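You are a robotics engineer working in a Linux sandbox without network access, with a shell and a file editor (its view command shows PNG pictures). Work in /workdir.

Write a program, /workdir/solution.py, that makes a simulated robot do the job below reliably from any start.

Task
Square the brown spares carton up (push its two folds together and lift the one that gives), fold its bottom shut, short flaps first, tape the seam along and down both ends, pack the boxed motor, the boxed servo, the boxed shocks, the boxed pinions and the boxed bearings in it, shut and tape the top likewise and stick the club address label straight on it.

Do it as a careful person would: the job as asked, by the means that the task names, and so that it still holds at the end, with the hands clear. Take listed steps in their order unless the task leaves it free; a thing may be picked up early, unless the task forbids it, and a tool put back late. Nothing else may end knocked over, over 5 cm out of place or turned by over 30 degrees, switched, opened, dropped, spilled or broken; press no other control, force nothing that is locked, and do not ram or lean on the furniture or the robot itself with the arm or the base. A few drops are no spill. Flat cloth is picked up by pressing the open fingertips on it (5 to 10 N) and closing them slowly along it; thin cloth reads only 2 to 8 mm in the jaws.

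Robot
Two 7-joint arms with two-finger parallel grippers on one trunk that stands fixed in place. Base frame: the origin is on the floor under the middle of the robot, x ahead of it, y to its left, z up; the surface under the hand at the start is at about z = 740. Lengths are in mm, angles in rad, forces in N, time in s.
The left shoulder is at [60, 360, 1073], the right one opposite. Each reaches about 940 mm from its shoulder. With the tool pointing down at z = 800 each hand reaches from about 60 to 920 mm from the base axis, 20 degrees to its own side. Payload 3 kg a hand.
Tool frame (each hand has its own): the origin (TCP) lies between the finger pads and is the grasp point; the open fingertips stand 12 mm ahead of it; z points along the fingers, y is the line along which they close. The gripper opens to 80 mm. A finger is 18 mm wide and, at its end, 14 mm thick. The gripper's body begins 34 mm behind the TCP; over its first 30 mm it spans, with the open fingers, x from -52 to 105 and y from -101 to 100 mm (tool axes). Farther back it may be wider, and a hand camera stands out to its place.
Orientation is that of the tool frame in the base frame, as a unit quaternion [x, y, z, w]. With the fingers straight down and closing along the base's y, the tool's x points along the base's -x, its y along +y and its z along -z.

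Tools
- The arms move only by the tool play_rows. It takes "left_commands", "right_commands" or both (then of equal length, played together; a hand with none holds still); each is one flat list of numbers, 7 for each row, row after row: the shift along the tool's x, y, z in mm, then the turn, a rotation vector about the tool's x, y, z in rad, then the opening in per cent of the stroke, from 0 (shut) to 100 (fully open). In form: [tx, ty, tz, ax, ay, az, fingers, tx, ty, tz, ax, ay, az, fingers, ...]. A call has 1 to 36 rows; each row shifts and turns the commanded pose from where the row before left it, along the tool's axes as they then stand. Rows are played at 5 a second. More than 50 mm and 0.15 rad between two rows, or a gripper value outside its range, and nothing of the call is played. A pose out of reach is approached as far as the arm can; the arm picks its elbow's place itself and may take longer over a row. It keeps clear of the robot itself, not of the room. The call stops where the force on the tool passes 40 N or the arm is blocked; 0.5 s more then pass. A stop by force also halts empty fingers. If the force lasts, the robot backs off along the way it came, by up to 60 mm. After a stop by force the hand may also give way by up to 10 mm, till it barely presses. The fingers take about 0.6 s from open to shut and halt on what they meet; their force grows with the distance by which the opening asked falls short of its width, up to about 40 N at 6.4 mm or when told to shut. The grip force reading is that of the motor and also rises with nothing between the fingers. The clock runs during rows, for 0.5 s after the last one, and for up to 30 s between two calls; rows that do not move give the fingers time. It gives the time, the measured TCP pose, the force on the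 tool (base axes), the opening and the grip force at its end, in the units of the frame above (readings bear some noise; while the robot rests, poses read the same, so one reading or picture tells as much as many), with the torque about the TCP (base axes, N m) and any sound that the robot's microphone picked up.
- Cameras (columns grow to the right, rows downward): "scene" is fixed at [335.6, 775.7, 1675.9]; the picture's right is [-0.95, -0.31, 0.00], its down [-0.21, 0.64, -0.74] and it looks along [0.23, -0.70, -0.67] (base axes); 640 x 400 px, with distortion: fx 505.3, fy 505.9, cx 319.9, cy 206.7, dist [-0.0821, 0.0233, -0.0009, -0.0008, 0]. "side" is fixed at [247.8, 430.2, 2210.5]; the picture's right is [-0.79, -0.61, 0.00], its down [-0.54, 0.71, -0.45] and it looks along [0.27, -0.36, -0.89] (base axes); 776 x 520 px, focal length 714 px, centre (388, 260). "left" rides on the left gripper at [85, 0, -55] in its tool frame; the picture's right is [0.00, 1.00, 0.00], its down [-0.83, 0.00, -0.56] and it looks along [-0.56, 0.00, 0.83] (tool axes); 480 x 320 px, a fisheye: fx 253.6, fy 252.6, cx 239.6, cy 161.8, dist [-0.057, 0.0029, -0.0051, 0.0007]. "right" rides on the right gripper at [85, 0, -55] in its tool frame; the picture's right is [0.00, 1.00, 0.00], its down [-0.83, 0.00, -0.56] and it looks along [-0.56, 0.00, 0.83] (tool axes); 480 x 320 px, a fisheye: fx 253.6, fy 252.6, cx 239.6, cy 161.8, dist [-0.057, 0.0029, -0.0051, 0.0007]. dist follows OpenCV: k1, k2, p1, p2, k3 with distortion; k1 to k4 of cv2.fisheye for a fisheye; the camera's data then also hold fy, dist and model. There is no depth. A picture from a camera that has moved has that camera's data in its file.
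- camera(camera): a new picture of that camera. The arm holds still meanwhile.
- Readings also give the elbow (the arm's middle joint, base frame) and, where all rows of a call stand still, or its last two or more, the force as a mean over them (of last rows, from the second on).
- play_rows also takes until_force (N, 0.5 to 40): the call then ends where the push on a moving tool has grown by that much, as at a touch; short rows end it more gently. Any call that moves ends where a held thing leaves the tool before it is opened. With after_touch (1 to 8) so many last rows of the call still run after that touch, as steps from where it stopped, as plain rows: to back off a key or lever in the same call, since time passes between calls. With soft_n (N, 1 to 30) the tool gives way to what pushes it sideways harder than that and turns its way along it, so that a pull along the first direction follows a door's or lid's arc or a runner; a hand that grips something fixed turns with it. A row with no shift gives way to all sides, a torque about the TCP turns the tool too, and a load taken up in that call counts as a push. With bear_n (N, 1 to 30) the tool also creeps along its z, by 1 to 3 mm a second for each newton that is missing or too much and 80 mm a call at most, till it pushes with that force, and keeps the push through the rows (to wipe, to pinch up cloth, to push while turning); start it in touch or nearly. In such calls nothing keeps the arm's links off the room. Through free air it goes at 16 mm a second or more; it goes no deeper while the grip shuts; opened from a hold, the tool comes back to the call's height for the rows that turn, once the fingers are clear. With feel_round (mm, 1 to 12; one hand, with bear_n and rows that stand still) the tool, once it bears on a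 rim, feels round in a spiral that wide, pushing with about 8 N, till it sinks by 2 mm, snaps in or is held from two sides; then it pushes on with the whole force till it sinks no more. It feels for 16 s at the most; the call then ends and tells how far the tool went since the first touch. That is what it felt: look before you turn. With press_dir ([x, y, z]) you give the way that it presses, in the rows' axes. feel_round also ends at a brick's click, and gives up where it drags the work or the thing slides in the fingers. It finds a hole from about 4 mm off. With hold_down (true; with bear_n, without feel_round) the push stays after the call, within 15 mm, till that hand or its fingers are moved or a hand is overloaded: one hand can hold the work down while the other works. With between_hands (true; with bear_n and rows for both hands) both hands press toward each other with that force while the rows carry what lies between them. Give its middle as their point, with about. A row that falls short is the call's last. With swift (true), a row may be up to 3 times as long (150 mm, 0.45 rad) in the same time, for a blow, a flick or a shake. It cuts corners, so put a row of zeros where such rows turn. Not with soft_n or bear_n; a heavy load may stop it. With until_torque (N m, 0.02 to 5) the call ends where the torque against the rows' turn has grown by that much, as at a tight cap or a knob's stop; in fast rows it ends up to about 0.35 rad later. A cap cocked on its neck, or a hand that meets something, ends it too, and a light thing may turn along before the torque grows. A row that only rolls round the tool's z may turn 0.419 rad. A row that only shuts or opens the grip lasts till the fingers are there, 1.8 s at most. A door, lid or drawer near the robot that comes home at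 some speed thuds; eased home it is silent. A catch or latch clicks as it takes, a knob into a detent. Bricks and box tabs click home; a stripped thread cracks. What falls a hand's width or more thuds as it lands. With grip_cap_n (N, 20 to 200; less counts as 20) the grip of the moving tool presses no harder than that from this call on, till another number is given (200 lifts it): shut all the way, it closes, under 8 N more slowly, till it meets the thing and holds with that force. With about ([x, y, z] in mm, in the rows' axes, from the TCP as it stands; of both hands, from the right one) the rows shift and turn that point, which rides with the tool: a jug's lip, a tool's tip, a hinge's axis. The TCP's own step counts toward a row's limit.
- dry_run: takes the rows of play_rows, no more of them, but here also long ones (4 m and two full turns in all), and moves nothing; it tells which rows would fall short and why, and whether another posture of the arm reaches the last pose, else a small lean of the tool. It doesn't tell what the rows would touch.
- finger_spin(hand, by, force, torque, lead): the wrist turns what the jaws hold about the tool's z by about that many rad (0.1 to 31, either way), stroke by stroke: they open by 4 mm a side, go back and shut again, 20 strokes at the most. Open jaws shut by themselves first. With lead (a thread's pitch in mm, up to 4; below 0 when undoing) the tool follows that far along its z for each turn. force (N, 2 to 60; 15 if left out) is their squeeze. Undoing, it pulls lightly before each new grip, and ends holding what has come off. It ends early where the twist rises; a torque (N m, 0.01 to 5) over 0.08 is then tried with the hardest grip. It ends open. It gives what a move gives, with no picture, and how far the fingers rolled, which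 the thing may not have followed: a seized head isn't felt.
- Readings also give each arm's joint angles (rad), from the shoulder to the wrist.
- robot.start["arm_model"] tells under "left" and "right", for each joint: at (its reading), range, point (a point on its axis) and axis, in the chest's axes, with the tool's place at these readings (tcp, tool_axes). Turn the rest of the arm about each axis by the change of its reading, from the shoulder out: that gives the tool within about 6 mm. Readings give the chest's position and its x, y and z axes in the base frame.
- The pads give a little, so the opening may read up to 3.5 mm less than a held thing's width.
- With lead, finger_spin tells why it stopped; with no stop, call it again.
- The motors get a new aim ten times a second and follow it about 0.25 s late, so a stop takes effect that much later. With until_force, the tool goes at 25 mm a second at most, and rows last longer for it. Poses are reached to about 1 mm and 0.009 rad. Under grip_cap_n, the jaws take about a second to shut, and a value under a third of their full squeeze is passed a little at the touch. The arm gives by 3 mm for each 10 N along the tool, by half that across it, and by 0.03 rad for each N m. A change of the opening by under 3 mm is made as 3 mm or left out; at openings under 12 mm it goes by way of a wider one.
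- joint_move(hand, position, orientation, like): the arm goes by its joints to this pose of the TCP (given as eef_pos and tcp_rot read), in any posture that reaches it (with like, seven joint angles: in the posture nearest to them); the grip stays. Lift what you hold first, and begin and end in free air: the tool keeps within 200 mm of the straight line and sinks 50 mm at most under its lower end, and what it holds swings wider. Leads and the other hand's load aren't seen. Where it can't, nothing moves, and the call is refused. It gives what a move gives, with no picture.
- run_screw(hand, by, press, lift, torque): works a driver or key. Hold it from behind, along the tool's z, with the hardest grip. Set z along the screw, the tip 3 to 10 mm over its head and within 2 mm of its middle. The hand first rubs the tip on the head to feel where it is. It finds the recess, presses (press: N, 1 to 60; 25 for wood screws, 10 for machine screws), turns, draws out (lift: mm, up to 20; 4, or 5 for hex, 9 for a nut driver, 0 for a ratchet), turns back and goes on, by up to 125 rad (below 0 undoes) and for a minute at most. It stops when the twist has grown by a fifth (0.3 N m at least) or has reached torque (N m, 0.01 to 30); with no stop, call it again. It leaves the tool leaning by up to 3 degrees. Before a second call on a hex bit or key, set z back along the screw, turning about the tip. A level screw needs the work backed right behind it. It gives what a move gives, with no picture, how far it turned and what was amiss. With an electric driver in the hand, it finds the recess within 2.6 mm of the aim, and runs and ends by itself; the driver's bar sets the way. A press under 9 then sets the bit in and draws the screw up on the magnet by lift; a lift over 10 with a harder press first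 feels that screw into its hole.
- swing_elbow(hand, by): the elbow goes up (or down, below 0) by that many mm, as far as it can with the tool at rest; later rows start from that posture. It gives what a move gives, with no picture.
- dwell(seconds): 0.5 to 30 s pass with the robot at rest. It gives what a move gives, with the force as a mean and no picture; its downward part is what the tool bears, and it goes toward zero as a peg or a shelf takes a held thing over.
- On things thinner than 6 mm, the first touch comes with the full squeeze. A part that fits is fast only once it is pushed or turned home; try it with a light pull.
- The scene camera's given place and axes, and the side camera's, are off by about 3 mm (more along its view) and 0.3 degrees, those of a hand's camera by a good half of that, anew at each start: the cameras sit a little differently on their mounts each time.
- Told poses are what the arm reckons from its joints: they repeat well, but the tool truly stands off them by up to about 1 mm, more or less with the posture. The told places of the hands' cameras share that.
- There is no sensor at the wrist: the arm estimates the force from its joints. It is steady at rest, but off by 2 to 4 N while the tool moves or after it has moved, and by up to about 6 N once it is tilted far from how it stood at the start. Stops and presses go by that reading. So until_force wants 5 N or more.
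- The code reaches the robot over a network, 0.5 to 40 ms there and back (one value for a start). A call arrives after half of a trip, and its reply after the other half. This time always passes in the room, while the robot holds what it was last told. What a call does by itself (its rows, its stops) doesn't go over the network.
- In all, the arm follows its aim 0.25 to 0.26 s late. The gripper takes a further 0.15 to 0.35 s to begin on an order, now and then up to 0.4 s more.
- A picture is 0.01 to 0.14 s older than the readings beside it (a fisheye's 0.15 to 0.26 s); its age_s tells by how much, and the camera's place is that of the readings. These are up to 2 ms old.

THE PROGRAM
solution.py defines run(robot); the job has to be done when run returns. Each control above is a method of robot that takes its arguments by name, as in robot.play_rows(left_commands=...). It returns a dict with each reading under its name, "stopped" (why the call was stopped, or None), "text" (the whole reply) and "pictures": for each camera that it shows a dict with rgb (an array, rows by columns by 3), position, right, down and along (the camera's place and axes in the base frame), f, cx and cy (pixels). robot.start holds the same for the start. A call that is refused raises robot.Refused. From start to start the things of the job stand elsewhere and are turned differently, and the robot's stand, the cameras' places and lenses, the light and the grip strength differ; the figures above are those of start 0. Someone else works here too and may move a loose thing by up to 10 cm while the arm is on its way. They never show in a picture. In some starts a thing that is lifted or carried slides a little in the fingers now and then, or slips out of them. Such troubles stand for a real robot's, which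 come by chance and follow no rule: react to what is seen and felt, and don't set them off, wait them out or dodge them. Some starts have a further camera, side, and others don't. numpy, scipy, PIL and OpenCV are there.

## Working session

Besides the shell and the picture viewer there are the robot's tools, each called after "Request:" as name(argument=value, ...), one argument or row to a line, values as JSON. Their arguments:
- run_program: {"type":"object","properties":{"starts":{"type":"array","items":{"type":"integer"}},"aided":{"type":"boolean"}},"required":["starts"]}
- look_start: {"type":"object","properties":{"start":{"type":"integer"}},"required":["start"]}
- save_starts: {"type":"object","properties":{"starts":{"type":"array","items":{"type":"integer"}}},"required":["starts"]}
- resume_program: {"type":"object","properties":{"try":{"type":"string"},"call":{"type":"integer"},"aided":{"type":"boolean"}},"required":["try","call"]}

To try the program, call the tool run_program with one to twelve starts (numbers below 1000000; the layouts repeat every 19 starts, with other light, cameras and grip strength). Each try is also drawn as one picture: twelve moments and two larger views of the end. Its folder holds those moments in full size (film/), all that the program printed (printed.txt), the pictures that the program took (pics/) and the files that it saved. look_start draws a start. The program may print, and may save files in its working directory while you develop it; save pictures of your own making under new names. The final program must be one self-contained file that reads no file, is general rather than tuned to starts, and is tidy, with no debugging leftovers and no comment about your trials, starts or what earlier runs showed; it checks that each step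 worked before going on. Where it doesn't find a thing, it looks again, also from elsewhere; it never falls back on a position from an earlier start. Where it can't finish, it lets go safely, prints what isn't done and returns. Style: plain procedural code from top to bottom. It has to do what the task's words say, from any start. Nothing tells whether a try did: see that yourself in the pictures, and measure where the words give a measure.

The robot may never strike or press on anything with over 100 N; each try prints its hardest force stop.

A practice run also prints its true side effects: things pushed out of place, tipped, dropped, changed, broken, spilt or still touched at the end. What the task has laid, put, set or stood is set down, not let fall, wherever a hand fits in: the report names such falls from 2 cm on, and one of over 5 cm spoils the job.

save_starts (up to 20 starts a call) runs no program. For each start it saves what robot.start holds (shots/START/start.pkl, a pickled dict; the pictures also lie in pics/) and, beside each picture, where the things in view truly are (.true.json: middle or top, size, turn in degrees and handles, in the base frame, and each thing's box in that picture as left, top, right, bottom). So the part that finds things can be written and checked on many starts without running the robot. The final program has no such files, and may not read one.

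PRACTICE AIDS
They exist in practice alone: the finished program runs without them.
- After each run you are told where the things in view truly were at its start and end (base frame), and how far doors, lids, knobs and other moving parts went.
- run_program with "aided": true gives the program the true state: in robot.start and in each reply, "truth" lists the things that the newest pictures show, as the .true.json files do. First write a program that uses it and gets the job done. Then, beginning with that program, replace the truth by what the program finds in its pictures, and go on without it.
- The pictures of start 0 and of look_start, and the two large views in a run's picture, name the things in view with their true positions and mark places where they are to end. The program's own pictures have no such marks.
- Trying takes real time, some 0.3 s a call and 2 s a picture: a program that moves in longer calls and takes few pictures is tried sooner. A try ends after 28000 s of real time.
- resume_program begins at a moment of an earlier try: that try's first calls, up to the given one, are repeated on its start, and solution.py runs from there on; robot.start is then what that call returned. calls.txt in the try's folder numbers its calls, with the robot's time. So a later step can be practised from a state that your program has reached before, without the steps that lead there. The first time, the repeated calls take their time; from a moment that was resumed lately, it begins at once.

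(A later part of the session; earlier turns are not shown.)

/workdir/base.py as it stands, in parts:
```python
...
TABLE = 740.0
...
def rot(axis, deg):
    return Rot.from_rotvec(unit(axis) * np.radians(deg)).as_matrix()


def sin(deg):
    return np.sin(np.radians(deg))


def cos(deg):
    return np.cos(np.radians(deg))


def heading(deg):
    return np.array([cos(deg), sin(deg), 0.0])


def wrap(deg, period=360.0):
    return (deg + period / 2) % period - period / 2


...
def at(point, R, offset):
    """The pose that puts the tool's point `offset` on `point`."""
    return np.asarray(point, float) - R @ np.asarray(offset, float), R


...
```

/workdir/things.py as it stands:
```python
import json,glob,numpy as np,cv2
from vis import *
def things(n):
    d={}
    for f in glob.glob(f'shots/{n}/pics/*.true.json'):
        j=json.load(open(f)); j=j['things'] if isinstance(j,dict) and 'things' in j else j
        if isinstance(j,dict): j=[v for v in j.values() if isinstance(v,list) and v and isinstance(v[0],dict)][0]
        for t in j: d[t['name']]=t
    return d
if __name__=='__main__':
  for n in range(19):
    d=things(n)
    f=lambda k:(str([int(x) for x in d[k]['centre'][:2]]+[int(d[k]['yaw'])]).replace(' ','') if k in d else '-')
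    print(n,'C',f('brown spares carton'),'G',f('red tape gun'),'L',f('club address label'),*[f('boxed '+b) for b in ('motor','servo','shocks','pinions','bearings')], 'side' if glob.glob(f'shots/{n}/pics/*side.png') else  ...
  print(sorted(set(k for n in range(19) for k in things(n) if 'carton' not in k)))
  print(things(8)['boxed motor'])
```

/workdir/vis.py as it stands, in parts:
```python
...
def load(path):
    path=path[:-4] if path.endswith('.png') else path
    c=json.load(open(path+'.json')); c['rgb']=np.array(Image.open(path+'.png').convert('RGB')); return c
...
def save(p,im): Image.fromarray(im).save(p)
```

View /workdir/v/a.png

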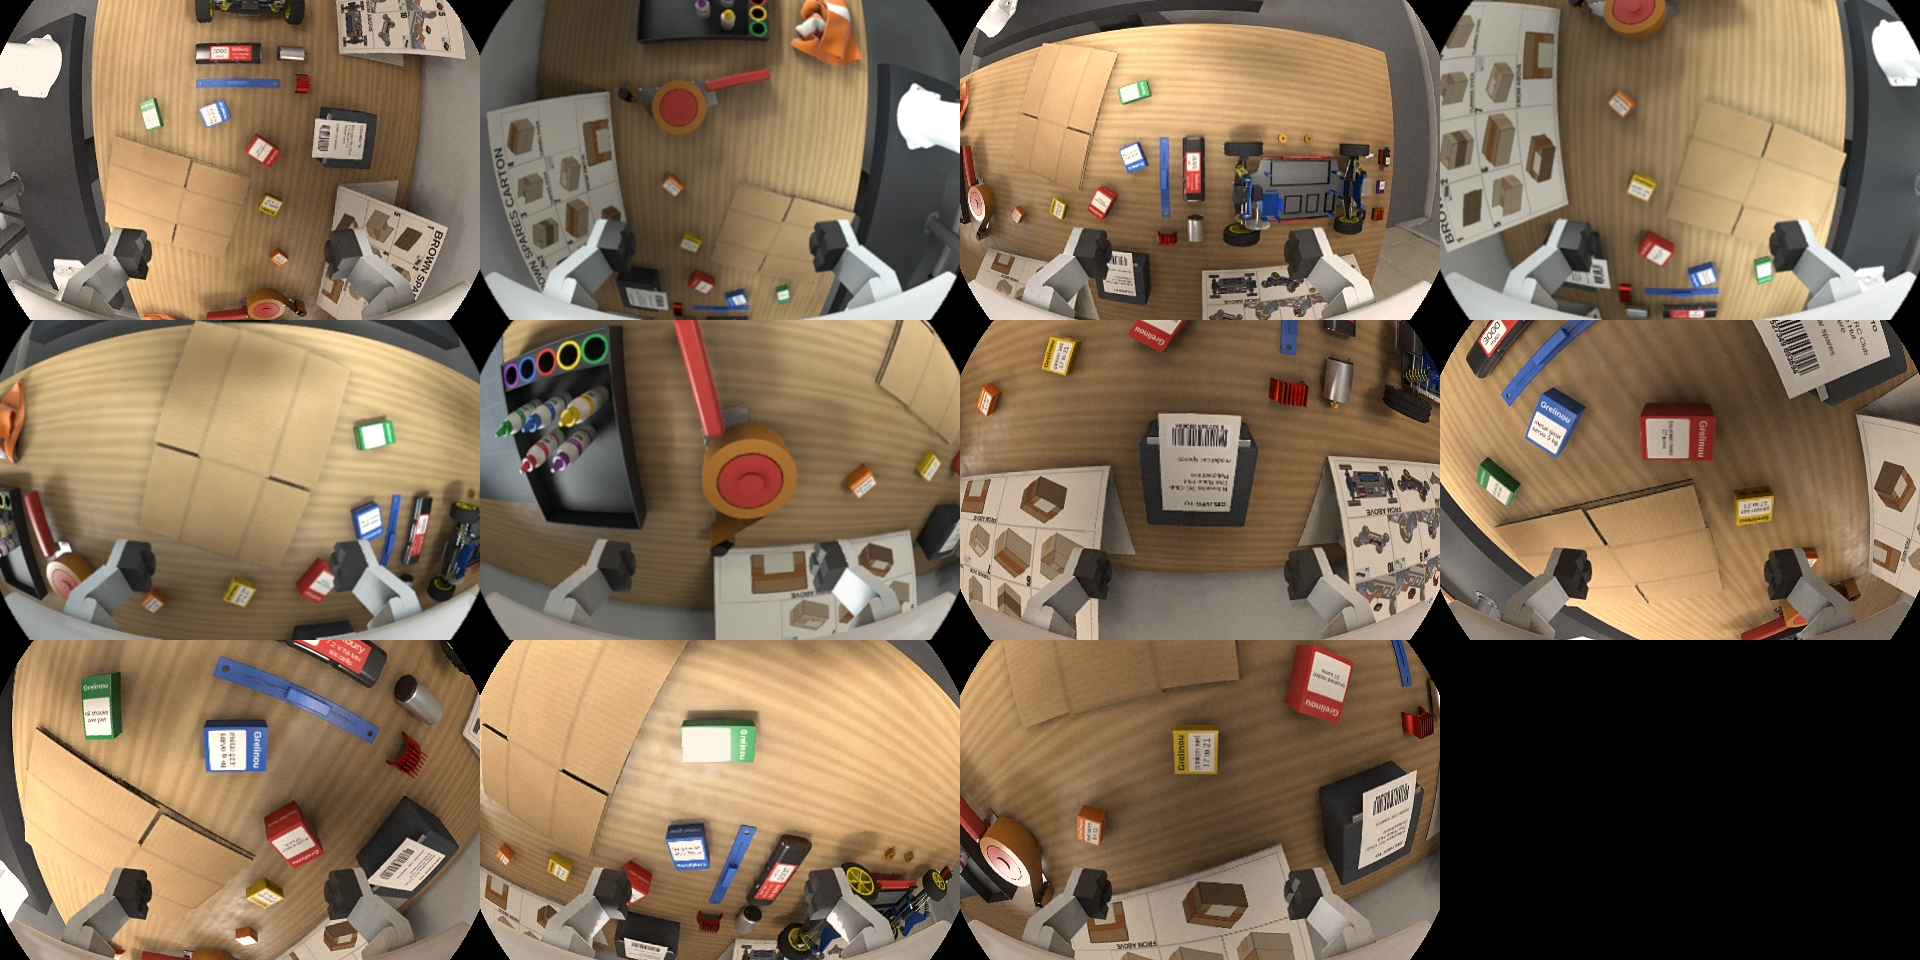

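```bash
cd /workdir && cat > see.py <<'E'


def project(view, points):
    """Pixels of these points in a hand camera's picture."""
    q = (points - np.array(view['position'])) @ np.transpose([view['right'], view['down'], view['along']])
    r = np.maximum(np.hypot(q[..., 0], q[..., 1]), 1e-9)
    angle = np.arctan2(r, q[..., 2])
    scale = angle * np.polyval([*view['dist'][::-1], 1], np.minimum(angle, 1.3) ** 2) / r
    return np.stack([view['cx'] + view['f'] * scale * q[..., 0], view['cy'] + view['fy'] * scale * q[..., 1]], -1).astype(np.float32)


def sample(view, layer, points):
    """A layer of the picture at an array of points with two axes; 0 where the camera does not see them."""
    pixels = project(view, points)
    return cv2.remap(view[layer], pixels[..., 0], pixels[..., 1], cv2.INTER_LINEAR)


def ramp(value, low, high):
    return np.clip((value - low) / (high - low), 0, 1).astype(np.float32)


def develop(picture):
    """Add layers that tell how surely each pixel is of a colour, with the light's cast judged from the wooden table."""
    view = dict(picture)
    rgb = picture['rgb'].astype(np.float32) + 2
    rows, columns = np.indices(rgb.shape[:2])
    aside = abs(columns - view['cx'])
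    seen = (np.hypot(aside, rows - view['cy']) < 240) & ~((rows > 222) & (aside > 78) & (aside < rows - 80)) & (rows < 305 - aside / 9)
    hue, sat, value = cv2.split(cv2.cvtColor(rgb, cv2.COLOR_RGB2HSV))
    wood = seen & (hue > 22) & (hue < 52) & (sat > 0.3) & (sat < 0.7) & (value > 50)
    if wood.mean() > 0.05:
        red, green, blue = np.log(rgb[wood]).T
        rgb[..., 0] *= np.exp(np.median(0.56 * (green - blue) - (red - green)) / 1.56)
        rgb[..., 2] *= np.exp(np.median(0.56 * (green - blue) - (red - green)) / 1.56)
    hue, sat, value = cv2.split(cv2.cvtColor(rgb, cv2.COLOR_RGB2HSV))
    tint = lambda middle, half, least: ramp(abs(wrap(hue - middle)), half + 3, half - 3) * ramp(sat, least - 0.07, least + 0.07)
    layers = dict(red=tint(356, 17, 0.3), orange=tint(21, 7, 0.62), yellow=tint(53, 10, 0.5), green=tint(135, 50, 0.2),
                  blue=tint(218, 22, 0.3), white=ramp(sat, 0.3, 0.2) * ramp(value, 70, 100),
                  wood=tint(35, 9, 0.2) * ramp(sat, 0.8, 0.7), seen=np.ones_like(hue))
    for name, layer in layers.items():
        view[name] = layer * seen * ramp(value, 20, 35)
    view['light'] = np.log(rgb + 10)
    return view


def plane(centre, half, step):
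    """A square grid of points on a level plane, x along its columns."""
    line = np.arange(-round(half / step), round(half / step) + 1) * step
    return centre + line[None, :, None] * X + line[:, None, None] * Y


def shadow(view, centre, points, half, step):
    """Where the camera sees these points on that grid, in sixteenths of a cell."""
    eye = np.array(view['position'])
    spots = eye + (points - eye) * (centre[2] - eye[2]) / (points[..., 2:] - eye[2])
    return np.int32(np.round(16 * ((spots - centre)[..., :2] / step + round(half / step))))


def search(view, maps, stencil, size, guess, span, yaws, step):
    """Slide a turned stencil over the rectified picture, coarsely and then finely. Returns centre, yaw and score."""
    centre = np.array(guess, float)
    for _ in range(3):
        layers = maps(plane(centre, size + span, step), step)
        best = -np.inf
        for turn in yaws:
            kernels = stencil(centre, rot(Z, turn), step)
            scores = sum(cv2.matchTemplate(m, k, cv2.TM_CCORR) for m, k in zip(layers, kernels))
            _, score, _, place = cv2.minMaxLoc(scores)
            if score > best:
                best, yaw, shift = score, turn, (np.array(place) - (len(scores) - 1) / 2) * step
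        centre[:2] += shift
        yaws = yaw + np.linspace(-1, 1, 7) * (yaws[1] - yaws[0])
        span, step = 3 * step + 0.1 * span, max(step / 2, size / 150)
    return centre, yaw, best


def fit_solid(view, colours, parts, guess, span, yaws):
    """Fit the silhouette of convex parts, given round the guess, to the pixels of these colours."""
    size = max(np.linalg.norm(part, axis=1).max() for part in parts) + 15

    def maps(grid, step):
        return [np.minimum(sum(sample(view, colour, grid) for colour in colours), 1)]

    def stencil(centre, R, step):
        inside = np.zeros((2 * round(size / step) + 1,) * 2, np.uint8)
        for part in parts:
            cv2.fillConvexPoly(inside, cv2.convexHull(shadow(view, centre, centre + part @ R.T, size, step)), 1, shift=4)
        ring = (cv2.distanceTransform(1 - inside, cv2.DIST_L2, 3) < 9 / step) - inside
        return [np.float32((inside - ring.astype(float)) / inside.sum())]

    return search(view, maps, stencil, size, guess, span, yaws, 2.0)


def fit_edges(view, edges, guess, span, yaws):
    """Fit straight edges, given round the guess as pairs of points, to the lines in the picture."""
    size = np.linalg.norm(edges, axis=2).max() + 10

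    def maps(grid, step):
        light = sample(view, 'light', grid)
        gx, gy = [cv2.Sobel(cv2.GaussianBlur(light, (0, 0), 0.8 / step), -1, k, 1 - k) / (8 * step) for k in (1, 0)]
        xx, yy, xy = (gx * gx).sum(2), (gy * gy).sum(2), (gx * gy).sum(2)
        scale = (sample(view, 'seen', grid) > 0.99) / (xx + yy + 0.03 ** 2)
        return [cv2.GaussianBlur(np.float32(m * scale), (0, 0), 1.0) for m in (yy - xx, -2 * xy)]

    def stencil(centre, R, step):
        kernels = np.zeros((2, *(2 * round(size / step) + 1,) * 2), np.float32)
        for a, b in shadow(view, centre, centre + edges @ R.T, size, step) / 16:
            cells = np.clip(np.round(np.linspace(a, b, int(np.linalg.norm(b - a)) + 2)).astype(int), 0, kernels.shape[1] - 1)
            angle = 2 * np.arctan2(b[1] - a[1], b[0] - a[0])
            for kernel, weight in zip(kernels, (np.cos(angle), np.sin(angle))):
                np.add.at(kernel, (cells[:, 1], cells[:, 0]), weight)
        return kernels / np.hypot(*kernels).sum()

    return search(view, maps, stencil, size, guess, span, yaws, 3.0)


def block(xs, ys, zs):
    return np.array([[x, y, z] for x in xs for y in ys for z in zs], float)


def chain(*points):
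    return [pair for pair in zip(points, points[1:])]


BOXES = {'motor': ('red', 42, 62, 40), 'servo': ('blue', 44, 56, 26), 'shocks': ('green', 36, 66, 22),
         'pinions': ('yellow', 40, 44, 20), 'bearings': ('orange', 32, 40, 24)}
FLAT = np.array(chain((-170, -121, -3), (-30, -121, 3), (170, -121, -2), (170, 121, -2), (-30, 121, 3), (-170, 121, -3), (-170, -121, -3))
                + [((-30, side * 52, 3), (-30, side * 121, 3)) for side in (-1, 1)] * 3, float)
E
cat > tv.py <<'E'
import glob,time,json
from vis import load,save,ortho
from things import things
exec(open('base.py').read()); exec(open('see.py').read())
def views(n): return [develop(load(x)) for x in sorted(glob.glob(f'runs/062_start{n}/pics/*.png')) if '000_' not in x]
CT={1:(635,-105,-107),5:(615.5,-86,-156),9:(613,-239,-145),18:(616,-66,-163),15:(501,-38,163)}
def carton(n):
    d=things(n%19); t=CT.get(n%19) or (*d['brown spares carton']['centre'][:2],d['brown spares carton']['yaw'])
    return np.array([*t[:2],750])+70*heading(t[2]),t[2]
N=[19,20,22,23,24,28,30,32,34,37]
E
python3 - <<'E'
exec(open('tv.py').read())
ims=[]
for n in N:
    V=views(n); c,y=carton(n); out=[]
    for v in V[:5]:
        t=time.time(); p,yaw,s=fit_edges(v,FLAT,[600,-150,750],250,np.arange(-180,180,4.))
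        out.append('%s %d %.2f'%(np.round(p-c)[:2].astype(int),round(wrap(yaw-y)),s))
    print(n,' | '.join(out),'%.1fs'%(time.time()-t))
    v=V[0]; m=sum(v[k][...,None]*np.array(c) for k,c in dict(red=(255,0,0),orange=(255,130,0),yellow=(255,255,0),green=(0,255,0),blue=(0,0,255),white=(255,255,255),wood=(90,70,50)).items())
    ims.append(np.vstack([v['rgb'][:,50:430],np.clip(m,0,255).astype(np.uint8)[:,50:430]]))
save('v/a.png',np.vstack([np.hstack(ims[:5]),np.hstack(ims[5:])]))
E
```

```text
19 [-4  2] 0 0.56 | [4 3] 0 0.47 | [ 1 -3] 1 0.56 | [ 2 -3] 1 0.49 | [ 2 -3] 0 0.52 0.4s
20 [-3 -1] 0 0.46 | [ 3 -5] -1 0.42 | [ 2 -5] 0 0.47 | [ 2 -4] 0 0.47 0.4s
22 [-3  0] 0 0.39 | [-1  2] 0 0.41 | [-349 -165] 72 0.41 | [ 0 -1] -2 0.46 0.3s
23 [-5 -3] 0 0.35 | [7 1] 0 0.37 | [-4 -6] 0 0.47 | [ 1 -2] 1 0.39 0.4s
24 [-7  3] -1 0.44 | [-2 -2] -1 0.42 | [-7 -4] 0 0.46 | [-3 -3] 0 0.41 0.3s
28 [-4 -3] -1 0.40 | [7 2] 0 0.38 | [-7 -7] -1 0.47 | [ 2 -1] 0 0.37 0.4s
30 [-5 -1] 0 0.38 | [3 2] -1 0.38 | [-5 -7] 0 0.44 | [-2 -2] 0 0.43 | [ 3 -1] -1 0.40 0.3s
32 [ 2 -6] 0 0.44 | [ 2 -3] 0 0.44 | [-285 -219] 54 0.39 | [ 0 -1] 0 0.45 | [-4 -1] 0 0.46 0.4s
34 [-10  -2] -1 0.43 | [-4 -3] 0 0.41 | [-1 -3] 2 0.43 | [-4 -3] 0 0.41 | [-1  0] 0 0.38 0.4s
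37 [-5 -1] -1 0.40 | [ 6 -1] -1 0.40 | [ 0 -2] -1 0.42 | [-1 -2] -1 0.40 0.3s
```

View /workdir/v/a.png

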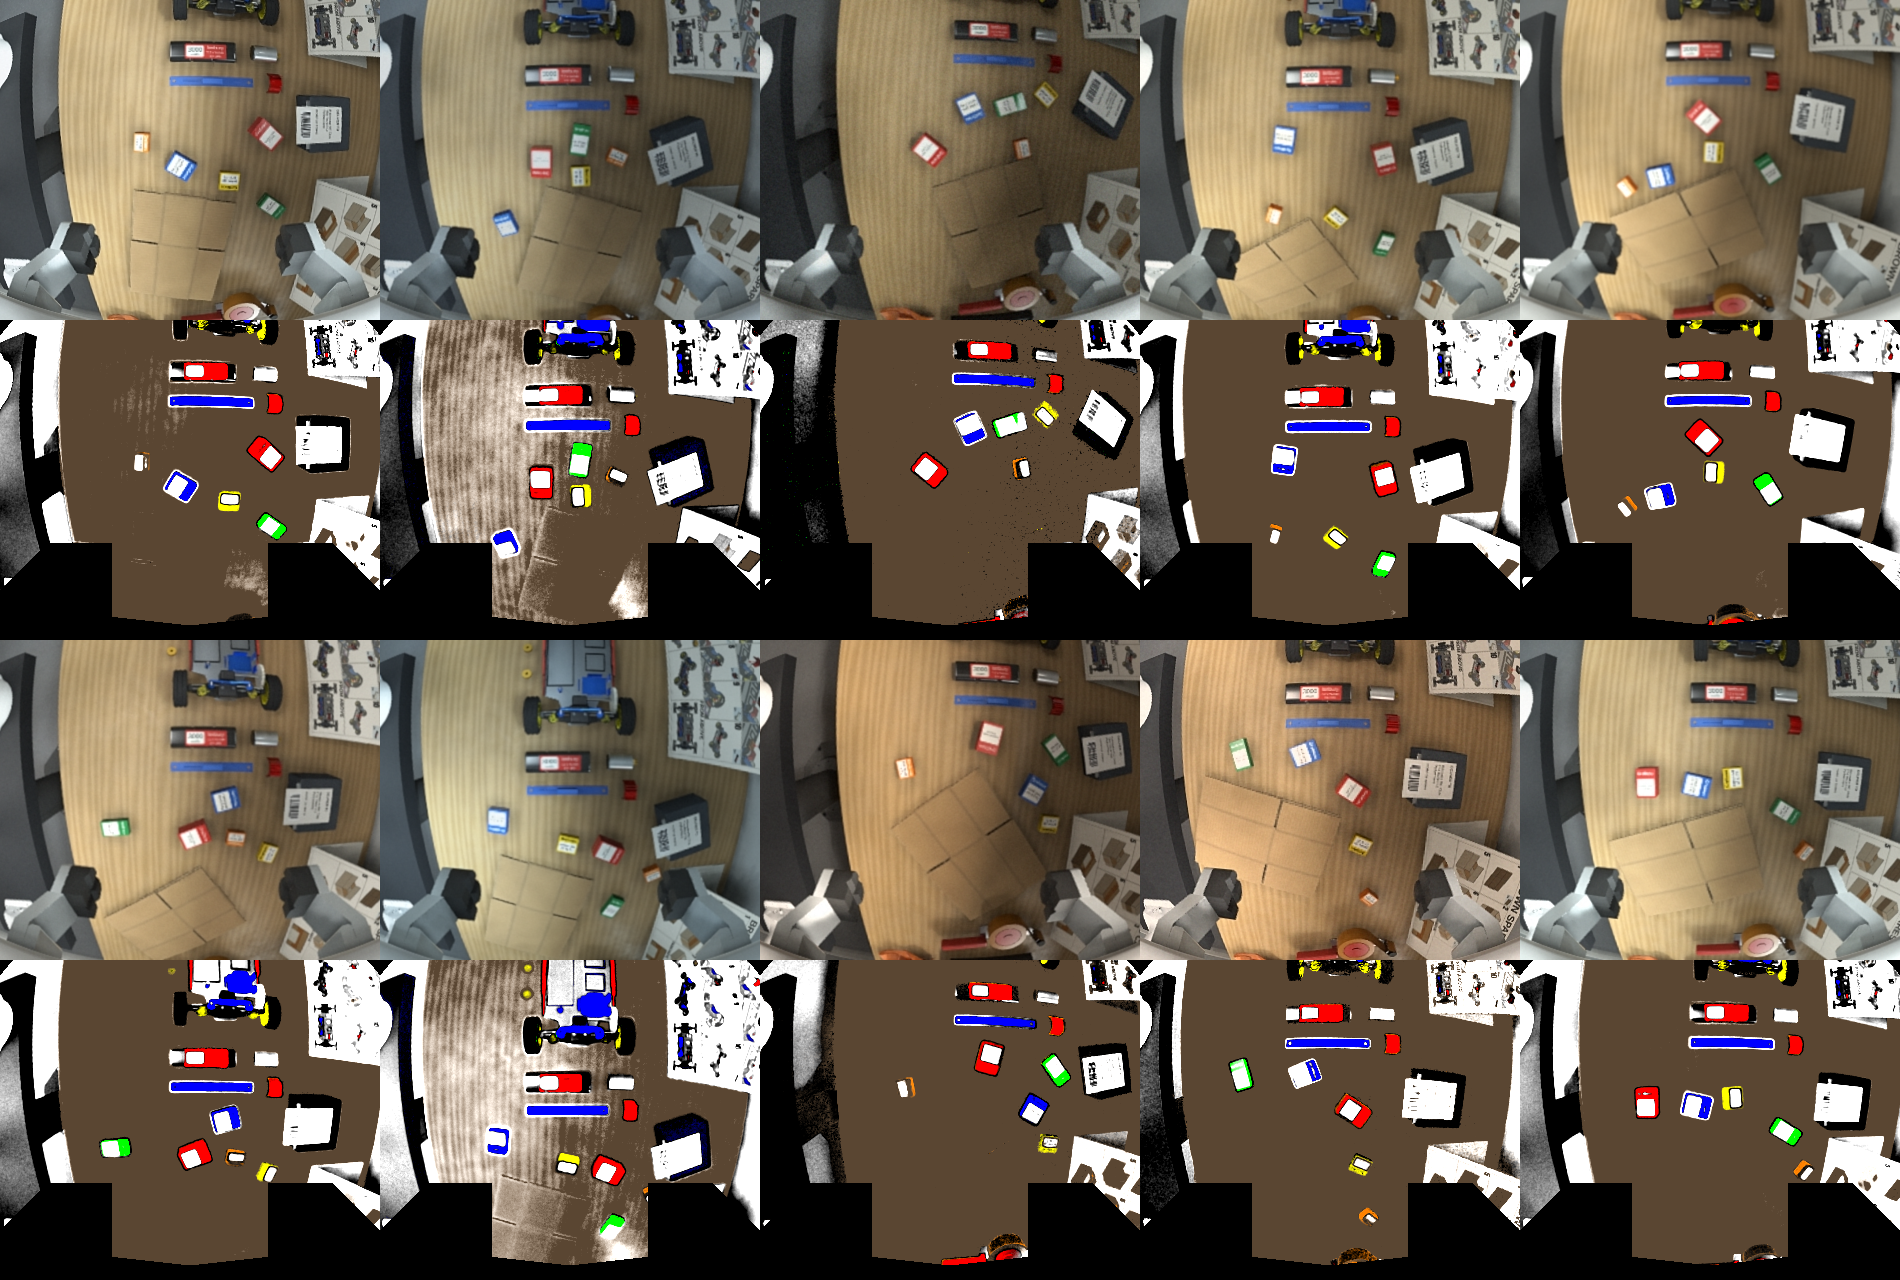

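```bash
cd /workdir && python3 - <<'E'
s=open('see.py').read()
old=s[s.index("    wood = seen &"):s.index("    hue, sat, value = cv2.split(cv2.cvtColor(rgb, cv2.COLOR_RGB2HSV))\n    tint")]
new='''    wood = seen & (hue > 18) & (hue < 60) & (sat > 0.2) & (value > 50)
    if wood.mean() > 0.05:
        rgb *= np.float32([1.28, 1, 0.62] / np.median(rgb[wood] / rgb[wood][:, 1:2], axis=0))
'''
s=s.replace(old,new).replace("rgb = picture['rgb'].astype(np.float32) + 2","rgb = cv2.GaussianBlur(picture['rgb'].astype(np.float32) + 2, (0, 0), 0.6)")
s=s.replace("    view['light'] =","    view['hsv']=np.dstack([hue,sat,value])\n    view['light'] =")
open('see.py','w').write(s)
E
python3 - <<'E'
exec(open('tv.py').read())
R={k:[] for k in ['wood','motor','servo','shocks','pinions','bearings','white']}
for n in N:
    d=things(n%19)
    for v in views(n):
        for k in BOXES:
            t=d['boxed '+k]; c=np.array([*t['centre'][:2],740+t['size'][2]])
            if sample(v,'seen',plane(c,40,20)).min()<1: continue
            g=(plane(0*c,1,.05)*[t['size'][0]/2,t['size'][1]/2,0])@rot(Z,t['yaw']).T+c
            h=sample(v,'hsv',g).reshape(-1,3); o=np.argsort(h[:,1]); n_=len(o)
            hi=h[o[-n_//4:]]; lo=h[o[:n_//8]]
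            if k in('pinions','bearings'):
                o=np.argsort(h[:,0]*(1 if k=='bearings' else -1)+1000*(h[:,1]<.25)); hi=h[o[:n_//4]]
            R[k].append([np.median(wrap(hi[:,0]-90)+90),np.median(hi[:,1])]); R['white'].append([np.median(lo[:,1]),np.median(lo[:,2])])
        for c in ([400,300,740],[400,-100,740],[800,-130,740],[600,-100,740]):
            g=plane(np.array(c,float),20,2)
            if sample(v,'seen',g).min()==1:
                h=sample(v,'hsv',g).reshape(-1,3); R['wood'].append(np.median(h[:,:2],0))
for k,r in R.items(): print(k,len(r),np.round(np.percentile(r,[0,5,25,50,75,95,100],axis=0).T,2).tolist())
E
```

```text
wood 134 [[32.43, 33.33, 34.04, 34.54, 35.27, 36.2, 43.82], [0.45, 0.48, 0.5, 0.51, 0.53, 0.54, 0.57]]
motor 30 [[6.84, 7.44, 8.43, 9.06, 9.93, 10.56, 17.32], [0.49, 0.62, 0.65, 0.67, 0.7, 0.74, 0.79]]
servo 36 [[34.51, 37.63, 210.18, 212.09, 213.39, 215.43, 218.18], [0.27, 0.29, 0.34, 0.37, 0.42, 0.48, 0.53]]
shocks 29 [[45.18, 55.35, 93.1, 102.89, 111.27, 116.17, 117.06], [0.35, 0.39, 0.43, 0.45, 0.46, 0.49, 0.5]]
pinions 36 [[41.77, 42.3, 43.73, 44.25, 44.69, 45.33, 45.63], [0.46, 0.55, 0.73, 0.76, 0.78, 0.81, 0.83]]
bearings 32 [[23.98, 24.76, 26.12, 27.47, 31.09, 32.44, 36.96], [0.42, 0.52, 0.58, 0.62, 0.66, 0.71, 0.82]]
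white 163 [[0.06, 0.07, 0.18, 0.24, 0.25, 0.27, 0.32], [99.72, 140.64, 183.42, 205.01, 238.46, 280.42, 288.4]]
```

```bash
cd /workdir && python3 - <<'E'
exec(open('tv.py').read())
ch=lambda p: np.log((p[...,[0,2]]+2.)/(p[...,1:2]+2.))
for n in N:
    d=things(n%19); out=[]
    for v in views(n)[:2]:
        rgb=v['rgb'].astype(float)
        body=np.median(ch(np.vstack([rgb[298:315,90:130].reshape(-1,3),rgb[298:315,350:390].reshape(-1,3)])),0)
        wood=np.median(ch(rgb[v['wood']>.9]),0)
        W=[]
        for k in BOXES:
            t=d['boxed '+k]; c=np.array([*t['centre'][:2],740+t['size'][2]])
            if sample(v,'seen',plane(c,10,10)).min()<1: continue
            p=sample(v,'rgb',plane(c,8,2)).reshape(-1,3).astype(float); W.append(np.median(ch(p[np.argsort(p[:,2])[-20:]]),0))
        w=np.median(W,0) if W else [np.nan]*2
        out.append('body %s white %s wood %s'%tuple(np.round(100*np.array(x)).tolist() for x in (body,w,wood)))
    print(n,' | '.join(out).replace('.0',''))
E
```

```text
19 body [-4, -2] white [-2, -1] wood [12, -28] | body [-7, 2] white [-3, -2] wood [15, -30]
20 body [-9, 2] white [-7, 2] wood [8, -24] | body [-7, 5] white [-3, 1] wood [10, -21]
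22 body [-2, -4] white [-2, -3] wood [14, -32] | body [-6, 1] white [0, -2] wood [15, -30]
23 body [-3, -6] white [-1, -5] wood [14, -32] | body [0, -4] white [2, -6] wood [19, -34]
24 body [-1, -6] white [-0, -3] wood [15, -32] | body [-4, 1] white [-3, -2] wood [15, -31]
28 body [0, -5] white [0, -2] wood [15, -30] | body [-5, 0] white [-1, -1] wood [15, -30]
30 body [-11, 1] white [-7, 1] wood [6, -24] | body [-7, 0] white [-5, -1] wood [11, -27]
32 body [5, -8] white [6, -7] wood [23, -38] | body [1, -4] white [4, -4] wood [22, -38]
34 body [7, -9] white [8, -9] wood [23, -35] | body [-2, -1] white [2, -5] wood [18, -32]
37 body [-3, -4] white [-2, -3] wood [13, -30] | body [-8, 2] white [-5, -0] wood [12, -28]
```

```bash
cd /workdir && sed -i 's/\[1.28, 1, 0.62\]/[1.18, 1, 0.755]/; s/(sat > 0.2) & (value > 50)/(sat > 0.18) \& (value > 50)/' see.py && cat > /tmp/st.py <<'E'
exec(open('tv.py').read())
R={k:[] for k in ['wood','motor','servo','shocks','pinions','bearings','white']}
for n in N:
    d=things(n%19)
    for v in views(n):
        for k in BOXES:
            t=d['boxed '+k]; c=np.array([*t['centre'][:2],740+t['size'][2]])
            if sample(v,'seen',plane(c,40,20)).min()<1: continue
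            g=(plane(0*c,1,.05)*[t['size'][0]/2,t['size'][1]/2,0])@rot(Z,t['yaw']).T+c
            h=sample(v,'hsv',g).reshape(-1,3); o=np.argsort(h[:,1]); n_=len(o)
            hi=h[o[-n_//6:]]; lo=h[o[:n_//8]]
            R[k].append([np.median(wrap(hi[:,0]-90)+90),np.median(hi[:,1])]); R['white'].append([np.median(lo[:,1]),np.median(lo[:,2])])
        for c in ([400,300,740],[400,-100,740],[800,-130,740],[600,-100,740]):
            g=plane(np.array(c,float),20,2)
            if sample(v,'seen',g).min()==1:
                h=sample(v,'hsv',g).reshape(-1,3); R['wood'].append(np.median(h[:,:2],0))
for k,r in R.items(): print(k,len(r),np.round(np.percentile(r,[0,5,25,50,75,95,100],axis=0).T,2).tolist())
E
python3 /tmp/st.py
```

```text
wood 134 [[31.8, 32.84, 33.91, 34.52, 35.38, 36.53, 49.64], [0.27, 0.31, 0.34, 0.36, 0.37, 0.39, 0.43]]
motor 30 [[2.1, 2.27, 2.94, 3.41, 4.1, 5.73, 6.12], [0.4, 0.52, 0.57, 0.59, 0.63, 0.68, 0.73]]
servo 36 [[206.99, 216.58, 218.63, 219.43, 220.12, 221.09, 222.8], [0.15, 0.43, 0.51, 0.54, 0.58, 0.63, 0.66]]
shocks 29 [[103.76, 114.65, 135.73, 138.07, 138.77, 139.84, 140.03], [0.26, 0.29, 0.4, 0.43, 0.47, 0.52, 0.52]]
pinions 36 [[44.93, 45.91, 47.76, 48.33, 48.94, 49.53, 49.81], [0.48, 0.56, 0.71, 0.73, 0.76, 0.8, 0.84]]
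bearings 32 [[23.45, 23.88, 25.03, 26.2, 30.45, 32.19, 38.38], [0.31, 0.41, 0.48, 0.54, 0.58, 0.68, 0.81]]
white 163 [[0.0, 0.01, 0.01, 0.02, 0.03, 0.05, 0.11], [96.51, 130.47, 178.42, 210.4, 241.6, 261.38, 265.83]]
```

```bash
cd /workdir && python3 - <<'E'
s=open('see.py').read()
old=s[s.index("    tint = lambda"):s.index("    for name, layer in layers")]
new='''    tint = lambda low, high, least: ramp(abs(wrap(hue - (low + high) / 2)) - (high - low) / 2, 2, -2) * ramp(sat, least - 0.04, least + 0.04)
    layers = dict(red=tint(-15, 17, 0.15), orange=tint(14, 29, 0.2), yellow=tint(42, 62, 0.4), green=tint(85, 180, 0.12),
                  blue=tint(195, 245, 0.2), white=ramp(sat, 0.18, 0.1) * ramp(value, 60, 90), seen=np.ones_like(hue))
    layers['wood'] = tint(27, 50, 0.12) * ramp(sat, 0.6, 0.5) * ramp(value, 20, 35)
    layers['thing'] = 1 - layers['wood']
'''
s=s.replace(old,new).replace("layer * seen * ramp(value, 20, 35)","layer * seen")
s=s.replace("return [np.minimum(sum(sample(view, colour, grid) for colour in colours), 1)]","return [np.clip(sum(sample(view, colour, grid) for colour in colours), 0.6 * sample(view, 'thing', grid), 1)]")
s+='''GUN = [np.array([[38 + 37 * cos(t), 8.5 + 37 * sin(t), 22] for t in range(0, 360, 15)]), block((-152, -22), (-28, -6), (-15, 11))]


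def share(view, layer, centre, yaw, across, along):
    """How much of a level rectangle is of this colour."""
    return sample(view, layer, centre + plane(0 * Z, 0.5, 0.04) * [across, along, 0] @ rot(Z, yaw).T).mean()


def peaks(likely, grid, count):
    for _ in range(count):
        _, top, _, place = cv2.minMaxLoc(likely)
        if top > 1e-3:
            yield grid[place[1], place[0]]
        cv2.circle(likely, place, 18, 0, -1)


def find_box(views, name, near, span):
    """The middle of a box's top, the heading of its short side and the score of the best fit."""
    colour, across, along, height = BOXES[name]
    grid, fits = plane(np.array([*near[:2], TABLE + height]), span + 60, 3.0), [(None, 0, 0)]
    for view in views:
        local = lambda layer, cells: cv2.blur(sample(view, layer, grid), (cells, cells))
        for guess in peaks(local(colour, 17) * local('white', 7) * local('wood', 41), grid, 2):
            top, yaw, score = fit_solid(view, (colour, 'white'), [block((-across / 2, across / 2), (-along / 2, along / 2), (0, -height))],
                                        guess, 24, np.arange(0, 180, 7.5))
            for layer in (colour, 'white'):
                score *= min(1, share(view, layer, top, yaw, across, along) / 0.1)
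            fits.append((top, yaw, score * min(1, share(view, 'seen', top, yaw, across + 20, along + 20)) ** 2))
    return max(fits, key=lambda fit: fit[2])


def find_gun(views, near, span):
    return max((fit_solid(view, ('red',), GUN, [*near[:2], 769], span, np.arange(-60, 61, 5.0)) for view in views), key=lambda fit: fit[2])


def find_label(views, near, span):
    """The label on its dark feeder: its middle, the heading of its long side and the score."""
    grid, fits = plane(np.array([*near[:2], 815]), span + 70, 3.0), [(None, 0, 0)]
    for view in views:
        local = lambda layer, cells: cv2.blur(sample(view, layer, grid), (cells, cells))
        for guess in peaks(local('paper', 23) * local('dark', 47), grid, 2):
            top, yaw, score = fit_solid(view, ('paper',), [block((-57, 57), (-38, 38), (0,))], guess, 40, np.arange(-90, 90, 6.0), 0)
            fits.append((top, yaw, score))
    return max(fits, key=lambda fit: fit[2])
'''
s=s.replace("def fit_solid(view, colours, parts, guess, span, yaws):","def fit_solid(view, colours, parts, guess, span, yaws, others=0.6):").replace("0.6 * sample(view, 'thing', grid), 1)","others * sample(view, 'thing', grid), 1)")
s=s.replace("    for name, layer in layers","""    bright = value / cv2.dilate(cv2.blur(value * layers['white'] + 1, (9, 9)), np.ones((41, 41)))
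    layers['paper'] = cv2.morphologyEx(layers['white'] * ramp(bright, 0.55, 0.75), cv2.MORPH_CLOSE, np.ones((7, 7)))
    layers['dark'] = layers['thing'] * ramp(bright, 0.7, 0.5)
    for name, layer in layers""")
open('see.py','w').write(s)
E
cat > /tmp/st.py <<'E'
exec(open('tv.py').read())
GT={3:(774,-337,9),5:(636,-353,14),15:(648,-368,13),18:(713,-347,3),13:(726,-307,7)}
fm=lambda r,t,y,per: '-' if r[0] is None else '%d,%d,%d s%d'%(*np.round(r[0][:2]-t[:2]),round(wrap(r[1]-y,per)),100*r[2])
for n in N:
    d=things(n%19); V=views(n); out=[]; t0=time.time()
    for k in BOXES:
        t=d['boxed '+k]; y=t['yaw']+(90 if k in('pinions','bearings') else 0)
        out.append(fm(find_box(V[:4],k,[600,0],380),t['centre'],y,180))
    t=d['club address label']; out.append('L '+fm(find_label(V[:4],[850,130],200),t['centre'],t['yaw']+90,180))
    g=GT.get(n%19,(0,0,0)); out.append('G '+fm(find_gun(V[1:2],[690,-400],180),g,g[2],360))
    print(n,' | '.join(out),'%.1fs'%(time.time()-t0))
V=views(34); d=things(34%19)
for k,v in zip(('motor','servo','shocks','pinions'),V[7:]):
    t=d['boxed '+k]; print(k,fm(find_box([v],k,t['centre'],100),t['centre'],t['yaw']+(90 if k=='pinions' else 0),180),end=' | ')
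t=d['club address label']; print(fm(find_label([V[6]],t['centre'],100),t['centre'],t['yaw']+90,180), fm(find_gun([V[5]],[648,-368],100),GT[15],13,360))
E
python3 /tmp/st.py
```

```text
19 -3,2,-2 s82 | -4,2,-2 s85 | 4,0,0 s89 | 2,-4,10 s73 | 2,-1,-4 s79 | L -4,2,0 s95 | G 727,-398,11 s68 2.7s
20 4,0,-3 s86 | -2,0,1 s86 | 0,-4,0 s88 | 4,0,4 s68 | 4,-5,-10 s77 | L -2,3,0 s94 | G 677,-451,11 s70 2.8s
22 -2,0,0 s88 | 0,0,2 s84 | -2,2,-1 s88 | -4,2,-1 s67 | -1,-4,2 s81 | L -6,2,0 s95 | G -1,-1,0 s68 2.6s
23 2,-2,2 s84 | 4,-2,-2 s84 | 2,0,0 s89 | 2,-2,-1 s74 | 5,-2,2 s81 | L -3,-2,0 s95 | G 676,-449,11 s70 2.6s
24 1,-2,3 s82 | 0,-2,-4 s83 | -3,3,-1 s85 | 2,-3,-88 s71 | -6,-1,-2 s66 | L -6,9,3 s79 | G -1,-1,2 s67 2.7s
28 4,0,0 s87 | 4,2,0 s81 | 4,0,2 s88 | 4,0,1 s68 | 5,0,2 s72 | L 1,1,0 s93 | G 653,-505,3 s70 2.6s
30 2,0,0 s86 | -5,0,1 s85 | 1,0,0 s88 | 2,2,-3 s70 | 2,0,7 s71 | L -4,3,1 s94 | G 675,-547,9 s67 2.6s
32 2,-2,-1 s81 | 2,-2,2 s74 | 4,-2,-2 s86 | 0,-4,-87 s71 | 5,-8,-5 s69 | L 3,-3,0 s95 | G 2,-3,0 s68 2.4s
34 -2,-6,-1 s85 | -2,-4,1 s80 | -2,-4,0 s87 | -2,-5,2 s69 | -3,-6,-4 s77 | L -4,-3,-1 s95 | G -3,-4,0 s68 2.5s
37 -2,0,0 s87 | 2,0,0 s86 | 0,1,0 s86 | 2,0,1 s73 | 2,-2,7 s74 | L -1,2,0 s93 | G 1,0,1 s68 2.6s
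motor -4,0,-1 s94 | servo -2,0,1 s92 | shocks -1,0,0 s94 | pinions 4,-4,0 s88 | 2,-1,0 s96 -2,0,0 s73
```

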